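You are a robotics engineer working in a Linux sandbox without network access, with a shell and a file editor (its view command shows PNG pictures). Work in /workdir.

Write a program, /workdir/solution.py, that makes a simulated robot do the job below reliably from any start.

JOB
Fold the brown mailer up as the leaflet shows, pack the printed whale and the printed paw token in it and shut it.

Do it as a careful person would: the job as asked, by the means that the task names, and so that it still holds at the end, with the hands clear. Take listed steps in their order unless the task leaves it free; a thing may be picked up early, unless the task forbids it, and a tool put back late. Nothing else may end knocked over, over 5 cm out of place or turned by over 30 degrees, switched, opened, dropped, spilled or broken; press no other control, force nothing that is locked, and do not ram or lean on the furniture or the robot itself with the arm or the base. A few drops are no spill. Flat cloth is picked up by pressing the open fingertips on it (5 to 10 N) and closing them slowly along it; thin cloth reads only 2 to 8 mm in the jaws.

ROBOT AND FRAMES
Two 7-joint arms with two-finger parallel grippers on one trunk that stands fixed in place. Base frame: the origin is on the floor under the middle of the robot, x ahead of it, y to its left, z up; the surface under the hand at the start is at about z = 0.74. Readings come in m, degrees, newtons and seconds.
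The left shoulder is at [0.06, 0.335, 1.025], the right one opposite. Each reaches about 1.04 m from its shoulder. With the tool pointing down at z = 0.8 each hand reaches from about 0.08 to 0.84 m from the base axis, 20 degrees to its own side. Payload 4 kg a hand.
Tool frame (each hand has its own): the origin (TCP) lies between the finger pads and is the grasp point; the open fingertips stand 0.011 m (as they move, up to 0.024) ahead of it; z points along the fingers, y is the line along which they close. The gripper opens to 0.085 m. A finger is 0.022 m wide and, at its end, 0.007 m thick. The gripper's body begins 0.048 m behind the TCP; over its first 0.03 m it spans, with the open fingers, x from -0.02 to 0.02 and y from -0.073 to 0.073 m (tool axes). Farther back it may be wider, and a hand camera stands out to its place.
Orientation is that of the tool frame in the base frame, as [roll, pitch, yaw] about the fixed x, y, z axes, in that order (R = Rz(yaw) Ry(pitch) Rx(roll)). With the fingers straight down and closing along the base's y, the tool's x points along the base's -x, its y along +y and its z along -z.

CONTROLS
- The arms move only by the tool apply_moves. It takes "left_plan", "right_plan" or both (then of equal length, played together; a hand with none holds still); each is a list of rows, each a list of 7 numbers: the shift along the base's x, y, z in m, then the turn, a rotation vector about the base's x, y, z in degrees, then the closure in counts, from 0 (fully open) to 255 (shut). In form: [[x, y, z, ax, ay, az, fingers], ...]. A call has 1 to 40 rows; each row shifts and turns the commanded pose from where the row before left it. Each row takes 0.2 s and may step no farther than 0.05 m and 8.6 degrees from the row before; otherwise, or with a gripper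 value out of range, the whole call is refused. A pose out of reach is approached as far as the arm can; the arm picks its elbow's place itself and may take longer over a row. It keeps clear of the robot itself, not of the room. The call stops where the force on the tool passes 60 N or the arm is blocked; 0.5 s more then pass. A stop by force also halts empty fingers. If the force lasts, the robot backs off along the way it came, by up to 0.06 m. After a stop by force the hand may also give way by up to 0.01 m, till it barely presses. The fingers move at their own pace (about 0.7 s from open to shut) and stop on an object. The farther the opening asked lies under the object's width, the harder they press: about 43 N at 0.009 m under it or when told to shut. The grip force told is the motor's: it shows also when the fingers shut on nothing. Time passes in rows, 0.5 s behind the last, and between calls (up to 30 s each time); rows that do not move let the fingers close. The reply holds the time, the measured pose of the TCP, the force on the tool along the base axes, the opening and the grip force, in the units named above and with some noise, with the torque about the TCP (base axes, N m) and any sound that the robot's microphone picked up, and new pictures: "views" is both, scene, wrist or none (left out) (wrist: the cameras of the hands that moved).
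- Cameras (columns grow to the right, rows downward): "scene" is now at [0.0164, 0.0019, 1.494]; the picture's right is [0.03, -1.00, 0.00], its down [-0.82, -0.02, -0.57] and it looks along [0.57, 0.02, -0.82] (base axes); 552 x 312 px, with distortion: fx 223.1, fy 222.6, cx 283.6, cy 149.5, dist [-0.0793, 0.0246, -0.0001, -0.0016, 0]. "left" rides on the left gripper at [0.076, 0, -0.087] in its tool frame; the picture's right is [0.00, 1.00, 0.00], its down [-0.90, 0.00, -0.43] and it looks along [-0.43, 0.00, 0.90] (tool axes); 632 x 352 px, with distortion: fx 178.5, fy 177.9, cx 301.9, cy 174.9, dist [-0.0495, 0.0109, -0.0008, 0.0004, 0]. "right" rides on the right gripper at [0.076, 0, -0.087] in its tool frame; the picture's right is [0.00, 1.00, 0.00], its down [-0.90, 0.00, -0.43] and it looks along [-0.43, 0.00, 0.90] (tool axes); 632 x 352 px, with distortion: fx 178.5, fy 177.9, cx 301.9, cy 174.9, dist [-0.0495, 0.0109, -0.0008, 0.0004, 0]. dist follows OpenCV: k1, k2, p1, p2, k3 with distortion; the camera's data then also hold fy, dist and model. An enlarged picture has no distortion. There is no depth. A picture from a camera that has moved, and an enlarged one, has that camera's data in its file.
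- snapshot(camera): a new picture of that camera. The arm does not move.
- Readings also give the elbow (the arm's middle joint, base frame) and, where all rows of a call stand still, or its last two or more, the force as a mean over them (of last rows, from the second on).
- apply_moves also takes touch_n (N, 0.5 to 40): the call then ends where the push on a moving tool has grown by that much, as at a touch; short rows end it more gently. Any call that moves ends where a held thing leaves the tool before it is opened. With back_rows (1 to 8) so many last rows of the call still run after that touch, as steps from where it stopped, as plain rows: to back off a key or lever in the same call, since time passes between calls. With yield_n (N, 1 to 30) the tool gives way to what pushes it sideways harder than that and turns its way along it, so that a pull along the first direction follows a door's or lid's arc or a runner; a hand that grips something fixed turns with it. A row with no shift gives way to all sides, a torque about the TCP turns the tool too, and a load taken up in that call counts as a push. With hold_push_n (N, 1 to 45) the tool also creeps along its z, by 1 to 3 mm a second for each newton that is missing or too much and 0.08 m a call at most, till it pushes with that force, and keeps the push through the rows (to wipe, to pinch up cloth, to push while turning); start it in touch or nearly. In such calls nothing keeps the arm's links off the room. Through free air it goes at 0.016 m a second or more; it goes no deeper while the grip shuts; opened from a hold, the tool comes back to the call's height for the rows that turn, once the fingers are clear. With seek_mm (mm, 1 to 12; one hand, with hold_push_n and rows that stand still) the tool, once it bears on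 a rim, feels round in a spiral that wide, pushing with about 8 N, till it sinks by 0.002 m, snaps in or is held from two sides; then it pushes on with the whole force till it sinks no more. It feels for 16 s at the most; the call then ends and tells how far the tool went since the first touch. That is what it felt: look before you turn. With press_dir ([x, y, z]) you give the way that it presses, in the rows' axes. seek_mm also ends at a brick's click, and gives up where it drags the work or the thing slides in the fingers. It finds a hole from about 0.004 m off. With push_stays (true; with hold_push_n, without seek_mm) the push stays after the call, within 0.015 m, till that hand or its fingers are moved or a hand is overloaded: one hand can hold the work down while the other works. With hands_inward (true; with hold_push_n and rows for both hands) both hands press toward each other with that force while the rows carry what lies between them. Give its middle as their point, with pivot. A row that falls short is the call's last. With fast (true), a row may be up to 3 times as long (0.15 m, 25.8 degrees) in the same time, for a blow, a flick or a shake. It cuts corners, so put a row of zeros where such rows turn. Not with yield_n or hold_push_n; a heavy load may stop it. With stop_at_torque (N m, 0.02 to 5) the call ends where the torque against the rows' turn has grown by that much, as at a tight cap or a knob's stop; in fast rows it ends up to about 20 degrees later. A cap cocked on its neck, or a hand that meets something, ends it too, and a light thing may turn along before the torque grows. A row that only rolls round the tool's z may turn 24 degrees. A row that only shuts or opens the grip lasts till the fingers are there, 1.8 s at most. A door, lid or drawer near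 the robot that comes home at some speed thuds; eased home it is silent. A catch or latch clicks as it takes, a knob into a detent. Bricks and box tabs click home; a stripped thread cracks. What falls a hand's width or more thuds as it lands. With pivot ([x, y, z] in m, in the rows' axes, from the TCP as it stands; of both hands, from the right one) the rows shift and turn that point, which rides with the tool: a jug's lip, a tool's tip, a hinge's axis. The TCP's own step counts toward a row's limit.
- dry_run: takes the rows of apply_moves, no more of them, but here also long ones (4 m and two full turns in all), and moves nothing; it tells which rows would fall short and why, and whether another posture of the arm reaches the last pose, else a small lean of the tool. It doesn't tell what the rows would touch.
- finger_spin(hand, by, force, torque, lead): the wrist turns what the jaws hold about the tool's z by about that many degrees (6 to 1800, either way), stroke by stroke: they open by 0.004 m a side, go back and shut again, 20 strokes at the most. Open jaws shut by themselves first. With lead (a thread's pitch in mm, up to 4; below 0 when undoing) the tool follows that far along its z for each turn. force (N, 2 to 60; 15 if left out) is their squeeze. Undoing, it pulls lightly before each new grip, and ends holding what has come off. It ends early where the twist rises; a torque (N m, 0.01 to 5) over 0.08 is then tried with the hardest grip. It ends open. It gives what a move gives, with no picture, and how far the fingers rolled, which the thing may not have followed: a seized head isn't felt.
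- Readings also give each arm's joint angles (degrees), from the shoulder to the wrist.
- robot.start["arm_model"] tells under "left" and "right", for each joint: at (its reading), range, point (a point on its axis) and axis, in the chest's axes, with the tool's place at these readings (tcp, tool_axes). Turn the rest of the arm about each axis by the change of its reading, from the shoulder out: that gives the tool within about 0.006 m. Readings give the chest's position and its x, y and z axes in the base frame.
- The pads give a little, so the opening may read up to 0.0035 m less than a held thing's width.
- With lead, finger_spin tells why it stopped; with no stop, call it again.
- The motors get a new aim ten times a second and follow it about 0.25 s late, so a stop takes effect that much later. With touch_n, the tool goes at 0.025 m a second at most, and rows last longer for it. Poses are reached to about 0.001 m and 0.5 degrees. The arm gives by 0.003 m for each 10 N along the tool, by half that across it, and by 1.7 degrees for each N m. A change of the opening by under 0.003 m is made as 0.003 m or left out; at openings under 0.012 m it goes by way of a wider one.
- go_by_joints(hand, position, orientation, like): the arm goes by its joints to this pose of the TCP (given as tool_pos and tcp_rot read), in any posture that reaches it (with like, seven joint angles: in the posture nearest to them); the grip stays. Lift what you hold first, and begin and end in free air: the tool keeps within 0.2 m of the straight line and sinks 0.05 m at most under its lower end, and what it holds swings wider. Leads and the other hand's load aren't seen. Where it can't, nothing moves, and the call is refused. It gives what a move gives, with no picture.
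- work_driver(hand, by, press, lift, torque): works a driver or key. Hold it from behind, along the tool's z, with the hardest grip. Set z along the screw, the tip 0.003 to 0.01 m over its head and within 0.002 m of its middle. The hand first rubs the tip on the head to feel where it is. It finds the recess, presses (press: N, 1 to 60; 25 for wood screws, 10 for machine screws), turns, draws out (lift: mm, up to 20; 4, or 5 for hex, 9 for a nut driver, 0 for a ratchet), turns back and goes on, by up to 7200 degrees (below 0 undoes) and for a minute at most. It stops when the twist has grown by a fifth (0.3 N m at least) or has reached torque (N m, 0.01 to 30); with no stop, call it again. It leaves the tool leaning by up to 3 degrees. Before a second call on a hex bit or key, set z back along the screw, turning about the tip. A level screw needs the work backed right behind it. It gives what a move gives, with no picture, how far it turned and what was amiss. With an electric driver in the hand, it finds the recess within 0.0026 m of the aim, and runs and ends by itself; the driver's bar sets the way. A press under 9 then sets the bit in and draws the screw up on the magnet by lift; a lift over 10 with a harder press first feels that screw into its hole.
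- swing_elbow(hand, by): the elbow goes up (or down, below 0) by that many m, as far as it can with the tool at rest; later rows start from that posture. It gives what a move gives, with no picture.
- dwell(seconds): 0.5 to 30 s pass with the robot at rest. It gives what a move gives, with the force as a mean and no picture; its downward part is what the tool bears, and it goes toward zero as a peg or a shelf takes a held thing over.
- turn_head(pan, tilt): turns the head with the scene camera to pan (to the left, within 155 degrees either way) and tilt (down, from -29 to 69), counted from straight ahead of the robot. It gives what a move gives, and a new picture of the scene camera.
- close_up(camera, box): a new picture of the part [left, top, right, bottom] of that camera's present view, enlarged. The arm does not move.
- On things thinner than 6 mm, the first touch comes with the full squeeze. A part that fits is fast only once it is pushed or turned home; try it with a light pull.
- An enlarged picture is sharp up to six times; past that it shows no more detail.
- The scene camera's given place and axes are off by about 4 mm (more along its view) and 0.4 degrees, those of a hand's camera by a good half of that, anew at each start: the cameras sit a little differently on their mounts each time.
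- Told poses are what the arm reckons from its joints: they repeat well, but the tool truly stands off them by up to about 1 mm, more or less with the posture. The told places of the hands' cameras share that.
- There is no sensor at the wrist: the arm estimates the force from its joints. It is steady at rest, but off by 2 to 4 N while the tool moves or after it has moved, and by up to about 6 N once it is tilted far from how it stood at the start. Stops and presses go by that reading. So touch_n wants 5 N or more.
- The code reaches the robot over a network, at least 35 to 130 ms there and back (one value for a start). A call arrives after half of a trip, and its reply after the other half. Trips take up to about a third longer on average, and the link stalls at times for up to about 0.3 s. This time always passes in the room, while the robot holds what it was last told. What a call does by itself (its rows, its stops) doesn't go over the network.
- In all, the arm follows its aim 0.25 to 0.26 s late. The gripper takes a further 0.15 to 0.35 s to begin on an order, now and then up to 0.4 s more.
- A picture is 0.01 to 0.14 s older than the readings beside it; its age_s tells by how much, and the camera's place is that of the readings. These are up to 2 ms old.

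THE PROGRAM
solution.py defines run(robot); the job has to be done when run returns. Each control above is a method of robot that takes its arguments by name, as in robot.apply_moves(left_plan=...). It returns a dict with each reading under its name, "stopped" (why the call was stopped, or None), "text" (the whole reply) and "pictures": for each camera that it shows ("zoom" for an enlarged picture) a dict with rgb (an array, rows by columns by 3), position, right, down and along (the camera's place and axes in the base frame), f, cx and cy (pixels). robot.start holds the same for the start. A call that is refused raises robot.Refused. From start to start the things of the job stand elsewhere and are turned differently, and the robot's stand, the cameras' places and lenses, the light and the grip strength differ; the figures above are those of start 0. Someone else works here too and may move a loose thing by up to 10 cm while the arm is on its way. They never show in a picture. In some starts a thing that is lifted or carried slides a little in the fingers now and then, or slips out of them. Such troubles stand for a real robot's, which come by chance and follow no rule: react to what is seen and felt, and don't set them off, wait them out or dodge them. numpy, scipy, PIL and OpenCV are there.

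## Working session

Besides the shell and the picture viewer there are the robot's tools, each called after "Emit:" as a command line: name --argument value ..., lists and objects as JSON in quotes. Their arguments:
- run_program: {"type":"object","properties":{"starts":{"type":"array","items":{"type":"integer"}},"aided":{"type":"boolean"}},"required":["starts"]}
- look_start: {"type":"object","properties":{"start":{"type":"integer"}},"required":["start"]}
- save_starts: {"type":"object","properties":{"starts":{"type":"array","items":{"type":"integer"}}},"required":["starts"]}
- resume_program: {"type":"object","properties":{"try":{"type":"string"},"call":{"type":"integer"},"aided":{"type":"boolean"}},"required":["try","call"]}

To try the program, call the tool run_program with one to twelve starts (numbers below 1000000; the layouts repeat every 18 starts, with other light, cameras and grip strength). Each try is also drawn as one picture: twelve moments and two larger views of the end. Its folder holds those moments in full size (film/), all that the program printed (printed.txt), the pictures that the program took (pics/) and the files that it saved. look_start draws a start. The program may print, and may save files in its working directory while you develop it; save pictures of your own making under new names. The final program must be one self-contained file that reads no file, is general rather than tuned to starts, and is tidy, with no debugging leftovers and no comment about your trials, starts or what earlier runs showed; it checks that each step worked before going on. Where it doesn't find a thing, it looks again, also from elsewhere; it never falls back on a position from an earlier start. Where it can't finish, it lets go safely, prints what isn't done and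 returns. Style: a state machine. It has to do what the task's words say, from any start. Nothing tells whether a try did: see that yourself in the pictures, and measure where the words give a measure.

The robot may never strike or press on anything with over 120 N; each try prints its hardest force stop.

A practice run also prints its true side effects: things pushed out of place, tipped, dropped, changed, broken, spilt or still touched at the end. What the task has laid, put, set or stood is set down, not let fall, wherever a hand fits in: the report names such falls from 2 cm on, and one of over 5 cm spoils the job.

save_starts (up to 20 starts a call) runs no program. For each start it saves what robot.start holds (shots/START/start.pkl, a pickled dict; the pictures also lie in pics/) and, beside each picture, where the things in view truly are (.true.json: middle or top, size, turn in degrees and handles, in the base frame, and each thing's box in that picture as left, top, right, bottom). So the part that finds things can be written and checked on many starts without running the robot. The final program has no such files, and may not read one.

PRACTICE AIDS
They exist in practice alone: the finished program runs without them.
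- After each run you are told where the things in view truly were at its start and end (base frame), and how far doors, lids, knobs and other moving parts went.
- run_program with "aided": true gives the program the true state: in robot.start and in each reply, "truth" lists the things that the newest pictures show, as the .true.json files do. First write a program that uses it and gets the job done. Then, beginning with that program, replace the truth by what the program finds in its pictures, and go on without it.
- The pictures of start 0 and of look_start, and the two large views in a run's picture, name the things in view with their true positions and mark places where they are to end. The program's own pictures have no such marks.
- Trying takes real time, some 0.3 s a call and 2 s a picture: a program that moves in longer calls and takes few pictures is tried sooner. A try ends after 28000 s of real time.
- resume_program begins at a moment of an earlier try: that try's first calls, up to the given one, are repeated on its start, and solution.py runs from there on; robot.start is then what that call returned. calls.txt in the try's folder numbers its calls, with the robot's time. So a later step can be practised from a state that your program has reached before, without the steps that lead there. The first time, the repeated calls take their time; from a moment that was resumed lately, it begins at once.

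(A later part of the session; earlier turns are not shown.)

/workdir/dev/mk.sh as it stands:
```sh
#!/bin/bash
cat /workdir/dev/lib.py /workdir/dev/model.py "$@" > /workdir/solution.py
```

```bash
cd /workdir; ls; wc -l src/*; cat src/mk.sh
```

```text
__pycache__
dev
pics
runs
shots
solution.py
src
start0
tmp
  230 src/a_geo.py
  137 src/b_arms.py
  203 src/c1_view.py
  133 src/c2_fit.py
  156 src/c3_eyes.py
   65 src/c_stub.py
  438 src/d_moves.py
  132 src/e_job.py
   10 src/mk.sh
  129 src/z_hook.py
 1633 total
#!/bin/bash
# mk.sh stub|dev|final ['extra python']
cd /workdir/src
case $1 in
stub) cat a_geo.py b_arms.py c_stub.py d_moves.py e_job.py z_hook.py;;
dev) cat a_geo.py b_arms.py c1_view.py c2_fit.py c3_eyes.py d_moves.py e_job.py z_hook.py;;
final) cat a_geo.py b_arms.py c1_view.py c2_fit.py c3_eyes.py d_moves.py e_job.py;;
esac > /workdir/solution.py
[ -n "$2" ] && echo "$2" >> /workdir/solution.py
python3 -m py_compile /workdir/solution.py
```

```bash
cd /workdir; cat src/a_geo.py src/b_arms.py
```

```text
"""Folds the flat brown mailer, packs the whale and the paw token in it and shuts it.

Lengths are in mm and angles in degrees. Work poses are given in the mailer's frame: the origin
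lies on the table under the middle of the floor panel, u points to the lid, v to the left, z up.
"""
import re
from contextlib import suppress
from functools import lru_cache
from typing import NamedTuple

import cv2
import numpy as np
from scipy.optimize import least_squares
from scipy.spatial.transform import Rotation


class Trouble(Exception):
    """A step went wrong; the state machine backs off, looks and tries again."""


# ---------------------------------------------------------------------------------- geometry

UP = np.array([0.0, 0.0, 1.0])


def unit(v):
    return np.asarray(v, float) / np.linalg.norm(v)


def cs(angle):
    return np.cos(np.radians(angle)), np.sin(np.radians(angle))


def wrap(angle):
    return (angle + 180) % 360 - 180


def rotation(axis, angle):
    return Rotation.from_rotvec(unit(axis) * angle, degrees=True).as_matrix()


def turn_between(start, end):
    """The rotation vector that takes one orientation to the other."""
    return Rotation.from_matrix(end @ start.T).as_rotvec(degrees=True)


def blend(start, end, share):
    return Rotation.from_rotvec(turn_between(start, end) * share, degrees=True).as_matrix() @ start


class Pose(NamedTuple):
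    """Place and axes of a TCP, and the opening of its fingers."""
    p: np.ndarray
    R: np.ndarray
    gap: float = 0

    def shifted(self, u=0, v=0, z=0, back=0):
        return self._replace(p=self.p + (u, v, z) - back * self.R[:, 2])

    def opened(self, gap):
        return self._replace(gap=gap)

    def turned(self, axis, angle, pivot):
        turn = rotation(axis, angle)
        return Pose(turn @ (self.p - pivot) + pivot, turn @ self.R, self.gap)


class Frame(NamedTuple):
    """A level frame on the table, given in the robot's base frame."""
    x: float
    y: float
    z: float
    yaw: float = 0

    def to_base(self, points):
        return np.asarray(points, float) @ rotation(UP, self.yaw).T + self[:3]

    def to_local(self, points):
        return (np.asarray(points, float) - self[:3]) @ rotation(UP, self.yaw)

    def pose_to_base(self, pose):
        return Pose(self.to_base(pose.p), rotation(UP, self.yaw) @ pose.R, pose.gap)

    def pose_to_local(self, pose):
        return Pose(self.to_local(pose.p), rotation(UP, -self.yaw) @ pose.R, pose.gap)

    def distance(self, other):
        return np.hypot(self.x - other.x, self.y - other.y)


# ------------------------------------------------------------------------------------ mailer

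CARD = 3.0
WALL_TOP = 62.4
SIDES = {1: 'left', -1: 'right'}


class Panel(NamedTuple):
    """A convex piece of the flat blank, hinged to its parent. The floor may tip up on its back edge."""
    parent: str
    hinge: tuple
    outward: tuple
    outline: np.ndarray


def lay_out_blank():
    panels = {}

    def add(name, parent, hinge, outward, outline):
        panels[name] = Panel(parent, hinge, outward, np.array(outline, float))

    def mirrored(half):
        return half + [(u, -v) for u, v in half[::-1]]

    add('floor', '', (49, 0), (-1, 0), mirrored([(-49, 83), (49, 83)]))
    add('front', 'floor', (-49, 0), (-1, 0), mirrored([(-49, 80), (-107.8, 80)]))
    add('back', 'floor', (49, 0), (1, 0), mirrored([(49, 80), (108, 80)]))
    add('lid', 'back', (108, 0), (1, 0), mirrored([(108, 72), (202.5, 72)]))
    add('tuck', 'lid', (202.5, 0), (1, 0), mirrored([(202.5, 67), (236, 67), (249.3, 61.3), (255.2, 48)]))
    ear = [(52, 80), (106, 80), (104.6, 99), (90.4, 124.6), (56, 124.6), (52, 120)]
    for s, side in SIDES.items():
        for name, parent, hinge, outline in (
                ('front ear', 'front', 80, [(-u, v) for u, v in ear]),
                ('back ear', 'back', 80, ear),
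                ('outer', 'floor', 83, [(-50.3, 83), (50.3, 83), (50.3, 142.4), (-50.3, 142.4)]),
                ('top', f'{side} outer', 142.4, [(-46.4, 142.4), (46.4, 142.4), (46.4, 149), (-46.4, 149)]),
                ('inner', f'{side} top', 149, [(-46.4, 149), (46.4, 149), (43, 206.3), (-43, 206.3)]),
                ('wing', 'lid', 72, [(110, 72), (196.5, 72), (178.5, 121.7), (149.5, 121.7),
                                     (124.3, 100.5), (114.8, 87)])):
            add(f'{side} {name}', parent, (0, s * hinge), (0, s), [(u, s * v) for u, v in outline])
    return panels


PANELS = lay_out_blank()
FLAT = dict.fromkeys(PANELS, 0.0)
TRAY = {**FLAT, 'front': 90, 'back': 89,
        **{f'{side} {name}': 90 for side in SIDES.values()
           for name in ('front ear', 'back ear', 'outer', 'top', 'inner')}}


def placed(name, folds):
    """Turn and shift that take a point of the flat blank to its place on the folded panel."""
    if not name:
        return np.eye(3), np.zeros(3)
    panel = PANELS[name]
    R, t = placed(panel.parent, folds)
    hinge = np.array([*panel.hinge, CARD / 2])
    fold = rotation((panel.outward[1], -panel.outward[0], 0), folds.get(name, 0))
    return R @ fold, t + R @ (hinge - fold @ hinge)


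def outer_face(name, folds, u, v):
    R, t = placed(name, folds)
    return R @ (u, v, 0) + t


def outside(outline, points):
    """How far points lie outside a convex outline; below zero inside."""
    along = np.roll(outline, -1, 0) - outline
    normals = along[:, ::-1] * (1, -1) / np.linalg.norm(along, axis=1)[:, None]
    normals *= -np.sign(((outline.mean(0) - outline) * normals).sum())
    return (points[:, :2] @ normals.T - (outline * normals).sum(1)).max(1)


# ----------------------------------------------------------------------------------- fingers

FULL_GAP = 85.3


def tool_axes(z, x):
    z = unit(z)
    x = unit(np.asarray(x, float) - z * (z @ x))
    return np.column_stack([x, np.cross(z, x), z])


def from_front(slope=90, yaw=0):
    """Fingers pointing ahead and down by the slope, the camera on the robot's side."""
    return rotation(UP, yaw) @ tool_axes((cs(slope)[0], 0, -cs(slope)[1]), (-1, 0, 0))


def from_side(s, slope, skew=0):
    """Fingers pointing in from side s and down by the slope, the camera on top."""
    return rotation(UP, s * (90 + skew)) @ from_front(180 - slope)


def edgewise(s, slope):
    """Fingers pointing in from side s and down by the slope, one finger above the other."""
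    return tool_axes((0, -s * cs(slope)[0], -cs(slope)[1]), (-1, 0, 0))


def finger_length(gap):
    """How far the fingertips stand ahead of the TCP."""
    return np.sqrt(56.4 ** 2 - (gap / 2 - 5.5) ** 2) - 31.9


def tips_at(point, R, gap=0, aside=0):
    """The pose whose fingertips have their middle (or a point aside of it) at the point."""
    return Pose(np.asarray(point, float) - R @ (0, aside, finger_length(gap)), R, gap)


@lru_cache(maxsize=None)
def finger_skin(gap):
    """Points on the pads and on the ribs behind them, in tool axes."""
    def block(*spans):
        axes = [np.linspace(low, high, int(high - low) + 1) for low, high in spans]
        points = np.stack(np.meshgrid(*axes), -1).reshape(-1, 3)
        return points[((points == points.min(0)) | (points == points.max(0))).any(1)]

    rib = block((-7, 7), (7, 9.3), (-42, -5.2))
    rib[:, 1] -= 0.094 * (rib[:, 2] + 5.2)
    finger = np.vstack([block((-11, 11), (0, 7), (-37.5, 0)), rib]) + (0, gap / 2, finger_length(gap))
    return np.vstack([finger, finger * (1, -1, 1)])


def resting(pose, height=CARD):
    """The pose raised or lowered till the fingers' lowest point is at this height."""
    lowest = (finger_skin(round(pose.gap)) @ pose.R[2]).min() + pose.p[2]
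    return pose.shifted(z=height - lowest)


def pushing(name, folds, u, v, R, gap=0, finger=0):
    """The pose whose fingertips (or one finger, +1 or -1) touch a panel's outer face at u, v."""
    panel_axes, origin = placed(name, folds)
    pose = tips_at(outer_face(name, folds, u, v), R, gap, finger * (gap / 2 + 3.5))
    skin = finger_skin(round(gap))
    skin = (skin[skin[:, 1] * finger >= 0] @ R.T + pose.p - origin) @ panel_axes
    depth = skin[outside(PANELS[name].outline, skin) <= 0, 2].max()
    return pose._replace(p=pose.p - depth * panel_axes[:, 2])


# -------------------------------------------------------------------------------------- arms

class Link:
    """The calls to the robot, its last readings and the frame that poses are given in."""

    def __init__(self, robot):
        self.robot = robot
        self.reading = dict(robot.start)
        self.frame = Frame(450, 0, 740)
        self.clicks = 0

    def call(self, control, **arguments):
        try:
            reply = getattr(self.robot, control)(**arguments)
        except self.robot.Refused as refusal:
            raise Trouble(f'{control} was refused: {refusal}') from None
        self.reading.update(reply)
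        self.clicks += bool(re.search('heard:.*click', reply['text']))
        return reply

    def wait(self, seconds):
        self.call('dwell', seconds=seconds)


class Hand:
    """One arm: turns poses into rows and keeps track of the pose that it was last told."""

    PARK_JOINTS = [-70, 65, -75, 100, 5, 62, 95]

    def __init__(self, link, side):
        self.link, self.side, self.name = link, side, SIDES[side]
        self.aim = self.measured()
        self.carrying = False

    def read(self, what):
        return self.link.reading[f'{self.name}_{what}']

    @property
    def width(self):
        return self.read('grip_width') * 1000

    @property
    def pose(self):
        return self.link.frame.pose_to_local(self.aim)

    def measured(self):
        R = Rotation.from_euler('xyz', self.read('tcp_rot'), degrees=True).as_matrix()
        return Pose(np.array(self.read('tool_pos')) * 1000, R, self.width)

    def resync(self):
        self.aim = self.measured().opened(self.aim.gap)

    def track(self, targets, step, turn):
        """The poses, one a row, that lead in straight lines through the targets."""
        poses, start = [], self.aim
        for end in targets:
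            rows = max(np.linalg.norm(end.p - start.p) / step,
                       np.linalg.norm(turn_between(start.R, end.R)) / turn)
            rows = max(1, int(np.ceil(rows - 1e-6)))
            poses += [Pose(start.p + (end.p - start.p) * k / rows, blend(start.R, end.R, k / rows),
                           end.gap) for k in range(1, rows + 1)]
            start = end
        return poses

    def move(self, *poses, step=40, turn=8, still=0, **options):
        """Goes through the poses and stays for some rows. Returns True if a touch ended it."""
        targets = [self.link.frame.pose_to_base(pose) for pose in poses]
        track = self.track(targets + targets[-1:] * still, step, turn)
        while track:
            rows = [[*((end.p - start.p) / 1000).tolist(), *turn_between(start.R, end.R).tolist(),
                     float(np.clip(255 * (1 - end.gap / FULL_GAP), 0, 255))]
                    for start, end in zip([self.aim] + track, track[:40])]
            reply = self.link.call('apply_moves', **{f'{self.name}_plan': rows}, **options)
            stop = reply['stopped'] or ''
            row = re.search(r'in row (\d+)', stop)
            done = int(row[1]) if row else len(rows)
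            self.aim = track[done - 1]
            short = re.search(r'short by ([\d.]+) m and ([\d.]+) degrees', reply['text'])
            if short and (float(short[1]) > 0.004 or float(short[2]) > 4):
                self.resync()
                raise Trouble(f'the {self.name} hand cannot reach its pose')
            if stop or 'hold_push_n' in options:
                self.resync()
            if self.carrying and (self.width < 10 or 'held thing left' in stop):
                self.link.wait(1)
                if self.width < 10:
                    self.carrying = False
                    raise Trouble(f'the thing slipped out of the {self.name} hand')
            if 'as much as was asked' in stop:
                return True
            if 'held thing left' in stop:
                # Loose card that springs off a finger reads as a lost grip: go on.
                track = self.track(track[done - 1:], 48, 8.4)
            elif stop:
                raise Trouble(stop)
            else:
                track = track[done:]
        return False

    def grip(self, gap, still=3):
        self.move(self.pose.opened(gap), still=still)

    def lift(self, height, back=0):
        """Goes off the work into free air, where the measured pose is the told one again."""
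        self.move(self.pose.shifted(z=height, back=back), step=12, still=1)
        self.resync()

    def feel_down(self, pose, depth=10):
        """Lowers the hand till it touches, at most by the depth below the pose."""
        self.move(pose.shifted(z=6), still=1)
        return self.move(pose.shifted(z=-depth), step=2, touch_n=6)

    def press(self, force, rows=6, **options):
        self.move(self.pose, still=rows, hold_push_n=force, press_dir=[0, 0, -1], **options)

    def hold_down(self, pose, force=35):
        """Pins the mailer to the table; the push stays till this hand moves again."""
        if not self.feel_down(pose):
            raise Trouble(f'the {self.name} hand finds nothing to hold down')
        self.press(force, push_stays=True)

    def by_joints(self, pose):
        pose = self.link.frame.pose_to_base(pose)
        angles = Rotation.from_matrix(pose.R).as_euler('xyz', degrees=True)
        self.link.call('go_by_joints', hand=self.name, position=(pose.p / 1000).tolist(),
                       orientation=angles.tolist(), like=self.PARK_JOINTS)
        self.resync()

    def lookout(self):
        """The pose beside the mailer from which the hand's camera sees all of it."""
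        return tips_at((0, self.side * 300, 200), from_side(self.side, 32), 60)

    def park(self, *via):
        self.move(*via, self.lookout(), still=2)
        self.resync()
```

```bash
cd /workdir; cat src/c1_view.py src/c2_fit.py src/c3_eyes.py
```

```text
# ---------------------------------------------------------------------------------- pictures

class View:
    """A picture and its camera. The mount is the camera's error: a shift and a turn in its axes."""

    def __init__(self, camera, picture, mount):
        self.camera, self.picture = camera, picture
        self.rgb = cv2.GaussianBlur(picture['rgb'].astype(np.float32), (0, 0), 0.7)
        self.focal = np.array([picture['f'], picture.get('fy', picture['f'])])
        self.centre = np.array([picture['cx'], picture['cy']])
        self.set_mount(mount)

    def set_mount(self, mount):
        axes = np.column_stack([self.picture[name] for name in ('right', 'down', 'along')])
        self.origin = np.array(self.picture['position']) * 1000 + axes @ mount[:3]
        self.axes = axes @ Rotation.from_rotvec(mount[3:], degrees=True).as_matrix()

    def project(self, points):
        ahead = (points - self.origin) @ self.axes
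        x, y = np.moveaxis(np.clip(ahead[..., :2] / np.maximum(ahead[..., 2:], 1), -3, 3), -1, 0)
        if self.picture.get('dist') is not None:
            k1, k2, p1, p2, k3 = self.picture['dist']
            r2 = x * x + y * y
            gain = 1 + r2 * (k1 + r2 * (k2 + r2 * k3))
            x, y = (x * gain + 2 * p1 * x * y + p2 * (r2 + 2 * x * x),
                    y * gain + 2 * p2 * x * y + p1 * (r2 + 2 * y * y))
        return np.stack([x, y], -1) * self.focal + self.centre

    def colours(self, pixels):
        """The colours at a two-dimensional array of places; black outside the picture."""
        return cv2.remap(self.rgb, pixels.astype(np.float32), None, cv2.INTER_LINEAR)

    def within(self, pixels, margin):
        size = np.array(self.rgb.shape[1::-1])
        return ((pixels > margin) & (pixels < size - 1 - margin)).all(-1)

    def balance(self, points):
        """Scales the colours so that the table, on which most of these points lie, is grey."""
        pixels = self.project(points)
        colours = self.colours(pixels[None])[0][self.within(pixels, 2)]
        colours = colours[colours.sum(1) > 0.7 * np.median(colours.sum(1))]
        tint = warmth(colours)
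        crowd = (np.abs(tint[:, None] - tint) < 0.015).sum(1) * (np.abs(tint) < 0.12)
        grey = np.median(colours[np.abs(tint - tint[crowd.argmax()]) < 0.015], 0)
        self.rgb *= 120 / grey


def warmth(rgb):
    """Red against blue, whatever the brightness: about 0.2 on card and 0 on the table."""
    return (rgb[..., 0] - rgb[..., 2]) / (rgb.sum(-1) + 20)


def table_grid(frame, u_span, v_span, step):
    u, v = np.meshgrid(np.arange(*u_span, step), np.arange(*v_span, step), indexing='ij')
    return frame.to_base(np.stack([u, v, 0 * u], -1))


class Outline:
    """Points along the edges of all panels, and which of them a camera sees."""

    def __init__(self):
        self.names = list(PANELS)
        rows = []
        for index, (name, panel) in enumerate(PANELS.items()):
            kin = [other for key, other in PANELS.items() if key == panel.parent or other.parent == name]
            for start, end in zip(panel.outline, np.roll(panel.outline, -1, 0)):
                along = unit(end - start)
                out = along[::-1] * (1, -1)
                out *= np.sign(out @ (start - panel.outline.mean(0)))
                count = int(np.linalg.norm(end - start) / 6)
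                for point in np.linspace(start, end, 2 * count + 1)[1::2]:
                    cut = all(outside(other.outline, point[None] + out)[0] > 0 for other in kin)
                    rows += [(index, cut, face, *point, CARD / 2 * (1 + face), *along, 0, *out, 0)
                             for face in (-1, 1)]
        rows = np.array(rows)
        self.panel, self.cut, self.face = rows[:, 0].astype(int), rows[:, 1] > 0, rows[:, 2:3]
        self.points, self.along, self.out = rows[:, 3:6], rows[:, 6:9], rows[:, 9:12]

    def axes(self, frame, folds):
        """Each panel's axes and origin in the base frame."""
        R, t = (np.array(part) for part in zip(*(placed(name, folds) for name in self.names)))
        return rotation(UP, frame.yaw) @ R, frame.to_base(t)

    def located(self, frame, folds, chosen):
        R, t = self.axes(frame, folds)
        panel = self.panel[chosen]
        return np.einsum('nij,nj->ni', R[panel], self.points[chosen]) + t[panel]

    def hits(self, axes, origin, points):
        """How far beyond each point the ray from the origin first meets card."""
        rays = points - origin
        first = np.full(len(points), np.inf)
        for panel, R, t in zip(PANELS.values(), *axes):
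            start, way = (origin - t) @ R, rays @ R
            share = (CARD / 2 - start[2]) / (way[:, 2] + 1e-9)
            inside = outside(panel.outline, start + share[:, None] * way) < 0
            first = np.where(inside, np.minimum(first, share), first)
        return (first - 1) * np.linalg.norm(rays, axis=1)

    def seen(self, view, frame, folds):
        """The contour points in view: indices, pixels, outward normals, and which have no card behind."""
        R, t = axes = self.axes(frame, folds)
        points, along, out = (np.einsum('nij,nj->ni', R[self.panel], part)
                              for part in (self.points, self.along, self.out))
        points += t[self.panel]
        face, rays = R[self.panel, :, 2] * self.face, points - view.origin
        chosen = np.flatnonzero(((face * rays).sum(1) < 0) != ((out * rays).sum(1) < 0))
        points, along = points[chosen], along[chosen]
        across = np.cross(along, rays[chosen])
        across *= (np.sign((across * (face + out)[chosen]).sum(1)) / np.linalg.norm(across, axis=1))[:, None]
        pixels = view.project(points)
        tangents = view.project(points + along) - pixels
        normals = tangents[:, ::-1] * (1, -1) / (np.linalg.norm(tangents, axis=1)[:, None] + 1e-9)
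        normals *= np.sign((normals * (view.project(points + across) - pixels)).sum(1))[:, None]
        gap = self.hits(axes, view.origin, points + 0.5 * across)
        free = np.isinf(gap) & np.isinf(self.hits(axes, view.origin, points + 4 * across))
        keep = (free | (self.cut[chosen] & (gap > 8) & np.isfinite(gap))) & view.within(pixels, 4)
        return chosen[keep], pixels[keep], normals[keep], free[keep]

    def shadow(self, view, frame, folds, grid):
        """Where on a grid on the table the mailer hides the table from the camera."""
        met = self.hits(self.axes(frame, folds), view.origin, grid.reshape(-1, 3))
        return np.isfinite(met).reshape(grid.shape[:2])


OUTLINE = Outline()


def edge_strength(view, pixels, normals, free, reach):
    """How well the picture shows a card's edge, at half-pixel steps across each contour point."""
    steps = np.arange(-reach - 1, reach + 1.1, 0.5)
    colours = view.colours(pixels[:, None] + normals[:, None] * steps[:, None])
    inner, outer = colours[:, :-4], colours[:, 4:]
    level = colours.mean((1, 2))[:, None] + 15
    change = (inner - outer) / level[..., None]
    strength = np.where(free[:, None], change[..., 0] - change[..., 2], np.abs(change.mean(-1)))
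    return steps[2:-2], strength * (warmth(inner) > 0.04) * (outer.mean(-1) > 0.3 * inner.mean(-1))


def match_edges(view, frame, folds, reach):
    """For the contour points that show: their indices, the edges found, normals and weights."""
    chosen, pixels, normals, free = OUTLINE.seen(view, frame, folds)
    if not len(chosen):
        return chosen, pixels, normals, np.zeros(0)
    steps, strength = edge_strength(view, pixels, normals, free, reach)
    best = (strength * (1 - 0.4 * (steps / reach) ** 2)).argmax(1).clip(1, len(steps) - 2)
    before, peak, after = (strength[np.arange(len(best)), best + k] for k in (-1, 0, 1))
    fine = np.clip(0.5 * (before - after) / np.minimum(before - 2 * peak + after, -1e-6), -1, 1)
    found = pixels + normals * (steps[best] + 0.5 * fine)[:, None]
    good = (peak > 0.06) & (np.abs(steps[best]) < reach - 0.6)
    return chosen[good], found[good], normals[good], np.where(free, 1, 0.35)[good]


def edge_errors(views, matches, frame, folds):
    """Each matched point's distance from its edge, softened so that stray matches weigh little."""
    errors = np.concatenate([
        ((view.project(OUTLINE.located(frame, folds, chosen)) - found) * normals).sum(1) * weights
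        for view, (chosen, found, normals, weights) in zip(views, matches)])
    return np.sign(errors) * np.sqrt(np.log1p((errors / 0.8) ** 2))


def search_mailer(view, frame, folds, span, yaws):
    """The frame within the span at which the mailer best covers the card-coloured patch."""
    step, half = 5, 340
    level = Frame(*frame[:3])
    grid = table_grid(level, (-half - span, half + span + 1), (-half - span, half + span + 1), step)
    colours = view.colours(view.project(grid))
    card = np.clip((warmth(colours) - 0.07) / 0.04, -1, 1) * (colours.mean(-1) > 35)
    middle = grid[span // step:-(span // step), span // step:-(span // step)]
    best = (-np.inf, frame)
    for yaw in yaws:
        shape = OUTLINE.shadow(view, level._replace(yaw=yaw), folds, middle).astype(np.float32)
        rim = cv2.dilate(shape, np.ones((7, 7), np.uint8)) - shape
        pattern = shape / shape.sum() - rim / rim.sum()
        _, score, _, (j, i) = cv2.minMaxLoc(cv2.matchTemplate(card.astype(np.float32), pattern, cv2.TM_CCORR))
        best = max(best, (score / 2, Frame(frame.x + i * step - span, frame.y + j * step - span, frame.z, yaw)))
    return best


def calibrate(views, frame):
    """Fits the flat blank's place and each camera's mount to all the views at once."""
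    cameras = sorted({view.camera for view in views})
    spread = np.concatenate([[1e3, 1e3, 1, 1e3]] + [
        np.array([3, 3, 5, 0.35, 0.35, 0.35]) * (1 if camera == 'scene' else 0.6) for camera in cameras])
    guess = values = np.concatenate([frame, np.zeros(6 * len(cameras))])

    def settle(values):
        mounts = dict(zip(cameras, values[4:].reshape(-1, 6)))
        for view in views:
            view.set_mount(mounts[view.camera])
        return Frame(*values[:4]), mounts

    for reach in (14, 8, 4, 3):
        frame, _ = settle(values)
        matches = [match_edges(view, frame, FLAT, reach) for view in views]
        soften = min(1, 3 / reach)
        matches = [(*match[:3], match[3] * soften) for match in matches]
        values = least_squares(lambda x: np.concatenate([
            0.4 * edge_errors(views, matches, settle(x)[0], FLAT), (x - guess) / spread]),
            values, x_scale=np.minimum(spread, 1), max_nfev=12).x
    return settle(values)


def refine(views, frame, folds, hinges, reaches):
    """Moves the mailer and turns these hinges till its contours lie on the edges in the views."""
    guess = values = np.array([frame.x, frame.y, frame.yaw, *(folds[name] for name in hinges)])
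    spread = np.array([30, 30, 10] + [4] * len(hinges))

    def state(x):
        return Frame(x[0], x[1], frame.z, x[2]), {**folds, **dict(zip(hinges, x[3:]))}

    for reach in reaches:
        matches = [match_edges(view, *state(values), reach) for view in views]
        matches = [(*match[:3], match[3] * min(1, 3 / reach)) for match in matches]
        values = least_squares(lambda x: np.concatenate([
            0.6 * edge_errors(views, matches, *state(x)), (x - guess) / spread]), values, max_nfev=6).x
    return state(values)


def agreement(views, frame, folds, reach=2.5):
    """For each contour point in view, from -1 to 1, whether the pictures show an edge there."""
    marks = [np.zeros(0)]
    for view in views:
        chosen, pixels, normals, free = OUTLINE.seen(view, frame, folds)
        if len(chosen):
            steps, strength = edge_strength(view, pixels, normals, free, reach)
            shown = np.clip(strength / np.where(free, 0.15, 0.1)[:, None], 0, 1)
            marks.append((2 * (shown * (1 - 0.4 * (steps / reach) ** 2)).max(1) - 1) * np.where(free, 1, 0.5))
    return np.concatenate(marks)


def scan_hinge(views, frame, folds, name):
    """The angle of one hinge that the views bear out best; the present one where they show nothing."""
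    free = name.endswith(('ear', 'wing', 'tuck', 'front', 'back'))
    angles = np.arange(-9, 125 if free else 94, 1.5 if name in ('back', 'lid') else 3)
    scores = [agreement(views, frame, {**folds, name: angle}).sum() - 0.03 * abs(angle - folds[name])
              for angle in angles]
    return float(angles[np.argmax(scores)])


def fit_mailer(views, frame, guesses, hinges):
    """The agreement, frame and folds that are found from a rough frame and the best of the guesses."""
    frame, _ = refine(views, frame, guesses[0], [], (12, 6))
    guesses = [dict(guess) for guess in guesses]
    for folds in guesses:
        for name in hinges:
            folds[name] = scan_hinge(views, frame, folds, name)
    folds = max(guesses, key=lambda guess: agreement(views, frame, guess).sum())
    frame, folds = refine(views, frame, folds, [name for name in folds if name != 'floor'], (8, 5, 3))
    return agreement(views, frame, folds).mean(), frame, folds


def find_table_edge(view, frame):
    """The x at which the table ends in front of the flat blank, or None."""
    grid = table_grid(Frame(*frame[:3]), (-260, -50), (-200, 200), 1)
    pixels = view.project(grid)
    colours = view.colours(pixels)
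    hidden = cv2.dilate(OUTLINE.shadow(view, frame, FLAT, grid).astype(np.uint8), np.ones((13, 13))) > 0
    change = np.linalg.norm(colours[4:] - colours[:-4], axis=-1) / (colours[4:].mean(-1) + 15)
    on_table = (np.abs(warmth(colours[4:])) < 0.08) & view.within(pixels[:-4], 2) & ~hidden[4:]
    profile = (np.minimum(change, 0.6) * on_table).mean(1)
    if profile.max() < 0.1:
        return None
    rise = np.flatnonzero(profile > 0.6 * profile.max())[-1]
    row = max(0, rise - 5) + change[max(0, rise - 5):rise + 3].mean(1).argmax()
    return float(grid[row + 2, 0, 0])


# ------------------------------------------------------------------------------------ things

THING_HEIGHT = 16


class Thing(NamedTuple):
    """A thing to be packed: its width in the jaws and where the TCP sets it down in the tray."""
    name: str
    width: float
    slot: tuple


class Seen(NamedTuple):
    """Where a thing is to be gripped, the way that its tail points, and the table that it covers."""
    place: np.ndarray
    yaw: float
    cover: np.ndarray


WHALE = Thing('whale', 34, (-12, 28))
TOKEN = Thing('token', 46, (-5, -26))


def find_whale(view, grid):
    """The blue patch of the right size. Its footprint is blue at its foot and at its top."""
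    step = grid[1, 0, 0] - grid[0, 0, 0]
    foot, top = (warmth(view.colours(view.project(grid + height * UP))) < -0.1 for height in (1, THING_HEIGHT - 1))
    blue = cv2.morphologyEx((foot & top).astype(np.uint8), cv2.MORPH_CLOSE, np.ones((3, 3)))
    _, labels, boxes, _ = cv2.connectedComponentsWithStats(blue)
    areas = boxes[:, cv2.CC_STAT_AREA] * step ** 2
    fitting = (areas > 500) & (areas < 2800) & (boxes[:, 2:4].max(1) * step < 105)
    if not fitting.any():
        return None
    cover = grid[labels == np.argmin(np.where(fitting, np.abs(areas - 1600), np.inf))]
    middle = cover.mean(0)
    axis = np.linalg.svd(cover - middle, full_matrices=False)[2][0]
    axis *= np.sign((((cover - middle) @ axis) ** 3).sum())
    belly = cover[np.abs((cover - middle) @ axis + 8) < 11].mean(0)
    return Seen(belly, np.degrees(np.arctan2(axis[1], axis[0])) - 7, cover)


def round_patches(mask, step):
    """The filled hull of each patch of the token's size and shape that lies wholly in the mask."""
    mask = cv2.morphologyEx(mask.astype(np.uint8), cv2.MORPH_OPEN, np.ones((3, 3)))
    for contour in cv2.findContours(mask, cv2.RETR_LIST, cv2.CHAIN_APPROX_NONE)[0]:
        hull = cv2.convexHull(contour)
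        narrow, wide = step * np.sort(cv2.minAreaRect(hull)[1])
        area = cv2.contourArea(hull)
        whole = contour.min() > 0 and (contour.max((0, 1)) < np.array(mask.shape[::-1]) - 1).all()
        if (whole and 34 < narrow < 60 and wide < 74 and cv2.contourArea(contour) > 0.4 * area
                and 4 * np.pi * area > 0.86 * cv2.arcLength(hull, True) ** 2):
            yield cv2.fillConvexPoly(np.zeros_like(mask), hull, 1) > 0


def find_token(view, grid):
    """The round patch that is redder than card. On the table warmth outlines it, next to card redness."""
    rgb = view.colours(view.project(grid + THING_HEIGHT / 2 * UP))
    warm, red = warmth(rgb), (rgb[..., 0] - 2 * rgb[..., 1] + rgb[..., 2]) / (rgb.sum(-1) + 20)
    for least_warmth, least_red in ((0.09, -1), (0.14, 0), (0.14, 0.1), (0.14, 0.16), (0.14, 0.22)):
        for patch in round_patches((warm > least_warmth) & (red > least_red * warm), grid[1, 0, 0] - grid[0, 0, 0]):
            if warm[patch].mean() > 0.11 and red[patch].mean() > 0.13 * warm[patch].mean():
                return Seen(grid[patch].mean(0), 0, grid[patch])
    return None


FINDERS = {WHALE: find_whale, TOKEN: find_token}


# -------------------------------------------------------------------------------------- eyes

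class Eyes:
    """What is known of the mailer, the table and the things, and the looks that find it out."""

    def __init__(self, link, hands):
        self.link, self.hands = link, hands
        self.mounts = {camera: np.zeros(6) for camera in ('scene', *SIDES.values())}
        self.wide = {camera: (picture, self.tool_pose(camera))
                     for camera, picture in link.reading['pictures'].items()}
        self.folds = dict(FLAT)
        self.things = {}
        self.clutter = np.zeros((0, 3))
        self.edge = None
        self.surveys = 0

    def tool_pose(self, camera):
        for hand in self.hands.values():
            if hand.name == camera:
                return hand.measured()
        return Pose(np.zeros(3), np.eye(3))

    def view(self, camera, picture, centre):
        view = View(camera, picture, self.mounts[camera])
        view.balance(table_grid(Frame(*centre[:2], self.link.frame.z), (-60, 260), (-400, 400), 16).reshape(-1, 3))
        return view

    def turn_head(self, pan, tilt):
        picture = self.link.call('turn_head', pan=pan, tilt=tilt)['pictures']['scene']
        self.wide['scene'] = picture, self.tool_pose('scene')

    def snapshot(self, camera, centre):
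        picture = self.link.call('snapshot', camera=camera)['pictures'][camera]
        return self.view(camera, picture, centre)

    def close_up(self, camera, centre, half_width):
        """An enlarged picture of what lies round the centre."""
        picture, then = self.wide[camera]
        now = self.tool_pose(camera)
        lens = View(camera, picture, self.mounts[camera])
        point = then.R @ now.R.T @ (centre - now.p) + then.p
        size = np.array(lens.rgb.shape[1::-1])
        half = size * min(0.5, half_width * picture['f'] / np.linalg.norm(point - lens.origin) / size[0])
        middle = np.clip(lens.project(point), half, size - half)
        box = np.concatenate([middle - half, middle + half]).astype(int).tolist()
        return self.view(camera, self.link.call('close_up', camera=camera, box=box)['pictures']['zoom'], centre)

    def three_views(self, flat):
        """The mailer from the head and from both parked hands."""
        centre = self.link.frame.to_base((60, 0, 10) if flat else (10, 0, 75))
        return [self.close_up(camera, centre, half_width * (1.35 if flat else 1))
                for camera, half_width in (('scene', 250), ('left', 310), ('right', 310))]

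    def overview(self):
        return self.close_up('scene', np.array([540, 0, self.link.frame.z]), 600)

    def survey(self):
        """Finds the flat blank, the table's edge and the things, and calibrates the cameras."""
        pan, tilt = ((0, 56), (12, 50), (-12, 62))[self.surveys % 3]
        self.surveys += 1
        self.turn_head(pan, tilt)
        self.link.frame = Frame(430, 0, self.link.frame.z)
        for hand in self.hands.values():
            hand.by_joints(hand.lookout().shifted(0, 70 * hand.side, 30))
        overview = self.overview()
        score, blank = search_mailer(overview, Frame(520, 0, self.link.frame.z), FLAT, 280, range(-180, 180, 4))
        if score < 0.4:
            raise Trouble('the blank is not in sight')

        # Each hand looks from two opposite sides, which tells its camera's error from the blank's place.
        self.link.frame, views = Frame(*blank[:3]), []
        above = self.link.frame.to_local(blank.to_base((55, 0, 170)))
        for hand in self.hands.values():
            for yaws in ((0,), (90, 180)):
                hand.move(*[tips_at(above, from_front(90, hand.side * yaw), 85) for yaw in yaws], still=2)
                views.append(self.snapshot(hand.name, blank))
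            hand.park()
        views += self.three_views(flat=True)
        frame, mounts = calibrate(views, blank)
        edges = [find_table_edge(view, frame) for view in views[-2:]]
        if min(agreement([view], frame, FLAT).mean() for view in views) < -0.2:
            raise Trouble('the views of the blank do not agree')
        if None in edges or abs(edges[0] - edges[1]) > 6:
            raise Trouble("the table's edge is not in sight")
        self.link.frame, self.mounts, self.edge = frame, mounts, np.mean(edges)
        overview.set_mount(mounts['scene'])
        self.find_things(overview)

    def look(self, hinges=(), outcomes=({},)):
        """Follows the mailer and the things. The outcomes are the folds that the last step may have left."""
        guesses = [{**self.folds, **outcome} for outcome in outcomes]
        views = self.three_views(flat=guesses[0]['back'] < 50)
        overview = self.overview()
        fit, frame, folds = fit_mailer(views, self.link.frame, guesses, hinges)
        if fit < 0.45:
            found = frame
            for _ in range(2):
                found = search_mailer(overview, found, folds, 130, found.yaw + np.arange(-20, 21, 4))[1]
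            fit, frame, folds = max((fit, frame, folds), fit_mailer(views, found, guesses, hinges),
                                    key=lambda result: result[0])
        self.fit = fit
        self.link.frame, self.folds = frame, folds
        self.find_things(overview)

    def find_things(self, view):
        """Looks for the things on the whole table, and maps what else stands there."""
        grid = table_grid(Frame(self.edge, 0, self.link.frame.z), (4, 470), (-580, 580), 2)
        for thing, finder in FINDERS.items():
            seen = finder(view, grid)
            if seen:
                self.things[thing] = seen
        grid = grid[2::2, ::2]
        colours = view.colours(view.project(grid))
        hidden = OUTLINE.shadow(view, self.link.frame, self.folds, grid).astype(np.uint8)
        warm = (warmth(colours) > 0.1) & (colours.mean(-1) > 30) & ~cv2.dilate(hidden, np.ones((7, 7))).astype(bool)
        self.clutter = grid[cv2.morphologyEx(warm.astype(np.uint8), cv2.MORPH_OPEN, np.ones((3, 3))) > 0]
        if TOKEN in self.things:
            self.clutter = self.clutter[np.linalg.norm(self.clutter - self.things[TOKEN].place, axis=1) > 42]

    def still_there(self, hand):
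        """Whether the mailer lies under the hand where it was last seen."""
        view, frame = self.snapshot(hand.name, self.link.frame), self.link.frame
        here, *elsewhere = (agreement([view], frame._replace(x=frame.x + dx, y=frame.y + dy), self.folds, 4).mean()
                            for dx, dy in ((0, 0), (14, 14), (-14, 14), (14, -14), (-14, -14)))
        return here > max(elsewhere) + 0.25

    def search_table(self):
        """Looks for the things again with the hands out of the way and the head turned."""
        for hand in self.hands.values():
            hand.move(hand.lookout().shifted(-40, 120 * hand.side, 60), still=2)
        for pan in (-14, 14, 0):
            self.turn_head(pan, 56)
            self.find_things(self.overview())
        for hand in self.hands.values():
            hand.park()

    def find_from_hand(self, thing, hand):
        place = self.things[thing].place
        seen = FINDERS[thing](self.snapshot(hand.name, place), table_grid(Frame(*place), (-150, 150), (-150, 150), 1))
        if not seen:
            del self.things[thing]
            raise Trouble(f'the {thing.name} is not under the hand')
        self.things[thing] = seen
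        return seen

    def put(self, thing, place):
        """Notes where a thing was let go, till a picture shows it elsewhere."""
        self.things[thing] = Seen(place, 0, place[None])

    def packed(self, thing):
        if thing not in self.things:
            return False
        u, v, _ = self.link.frame.to_local(self.things[thing].place)
        return abs(u) < 45 and abs(v) < 72
```

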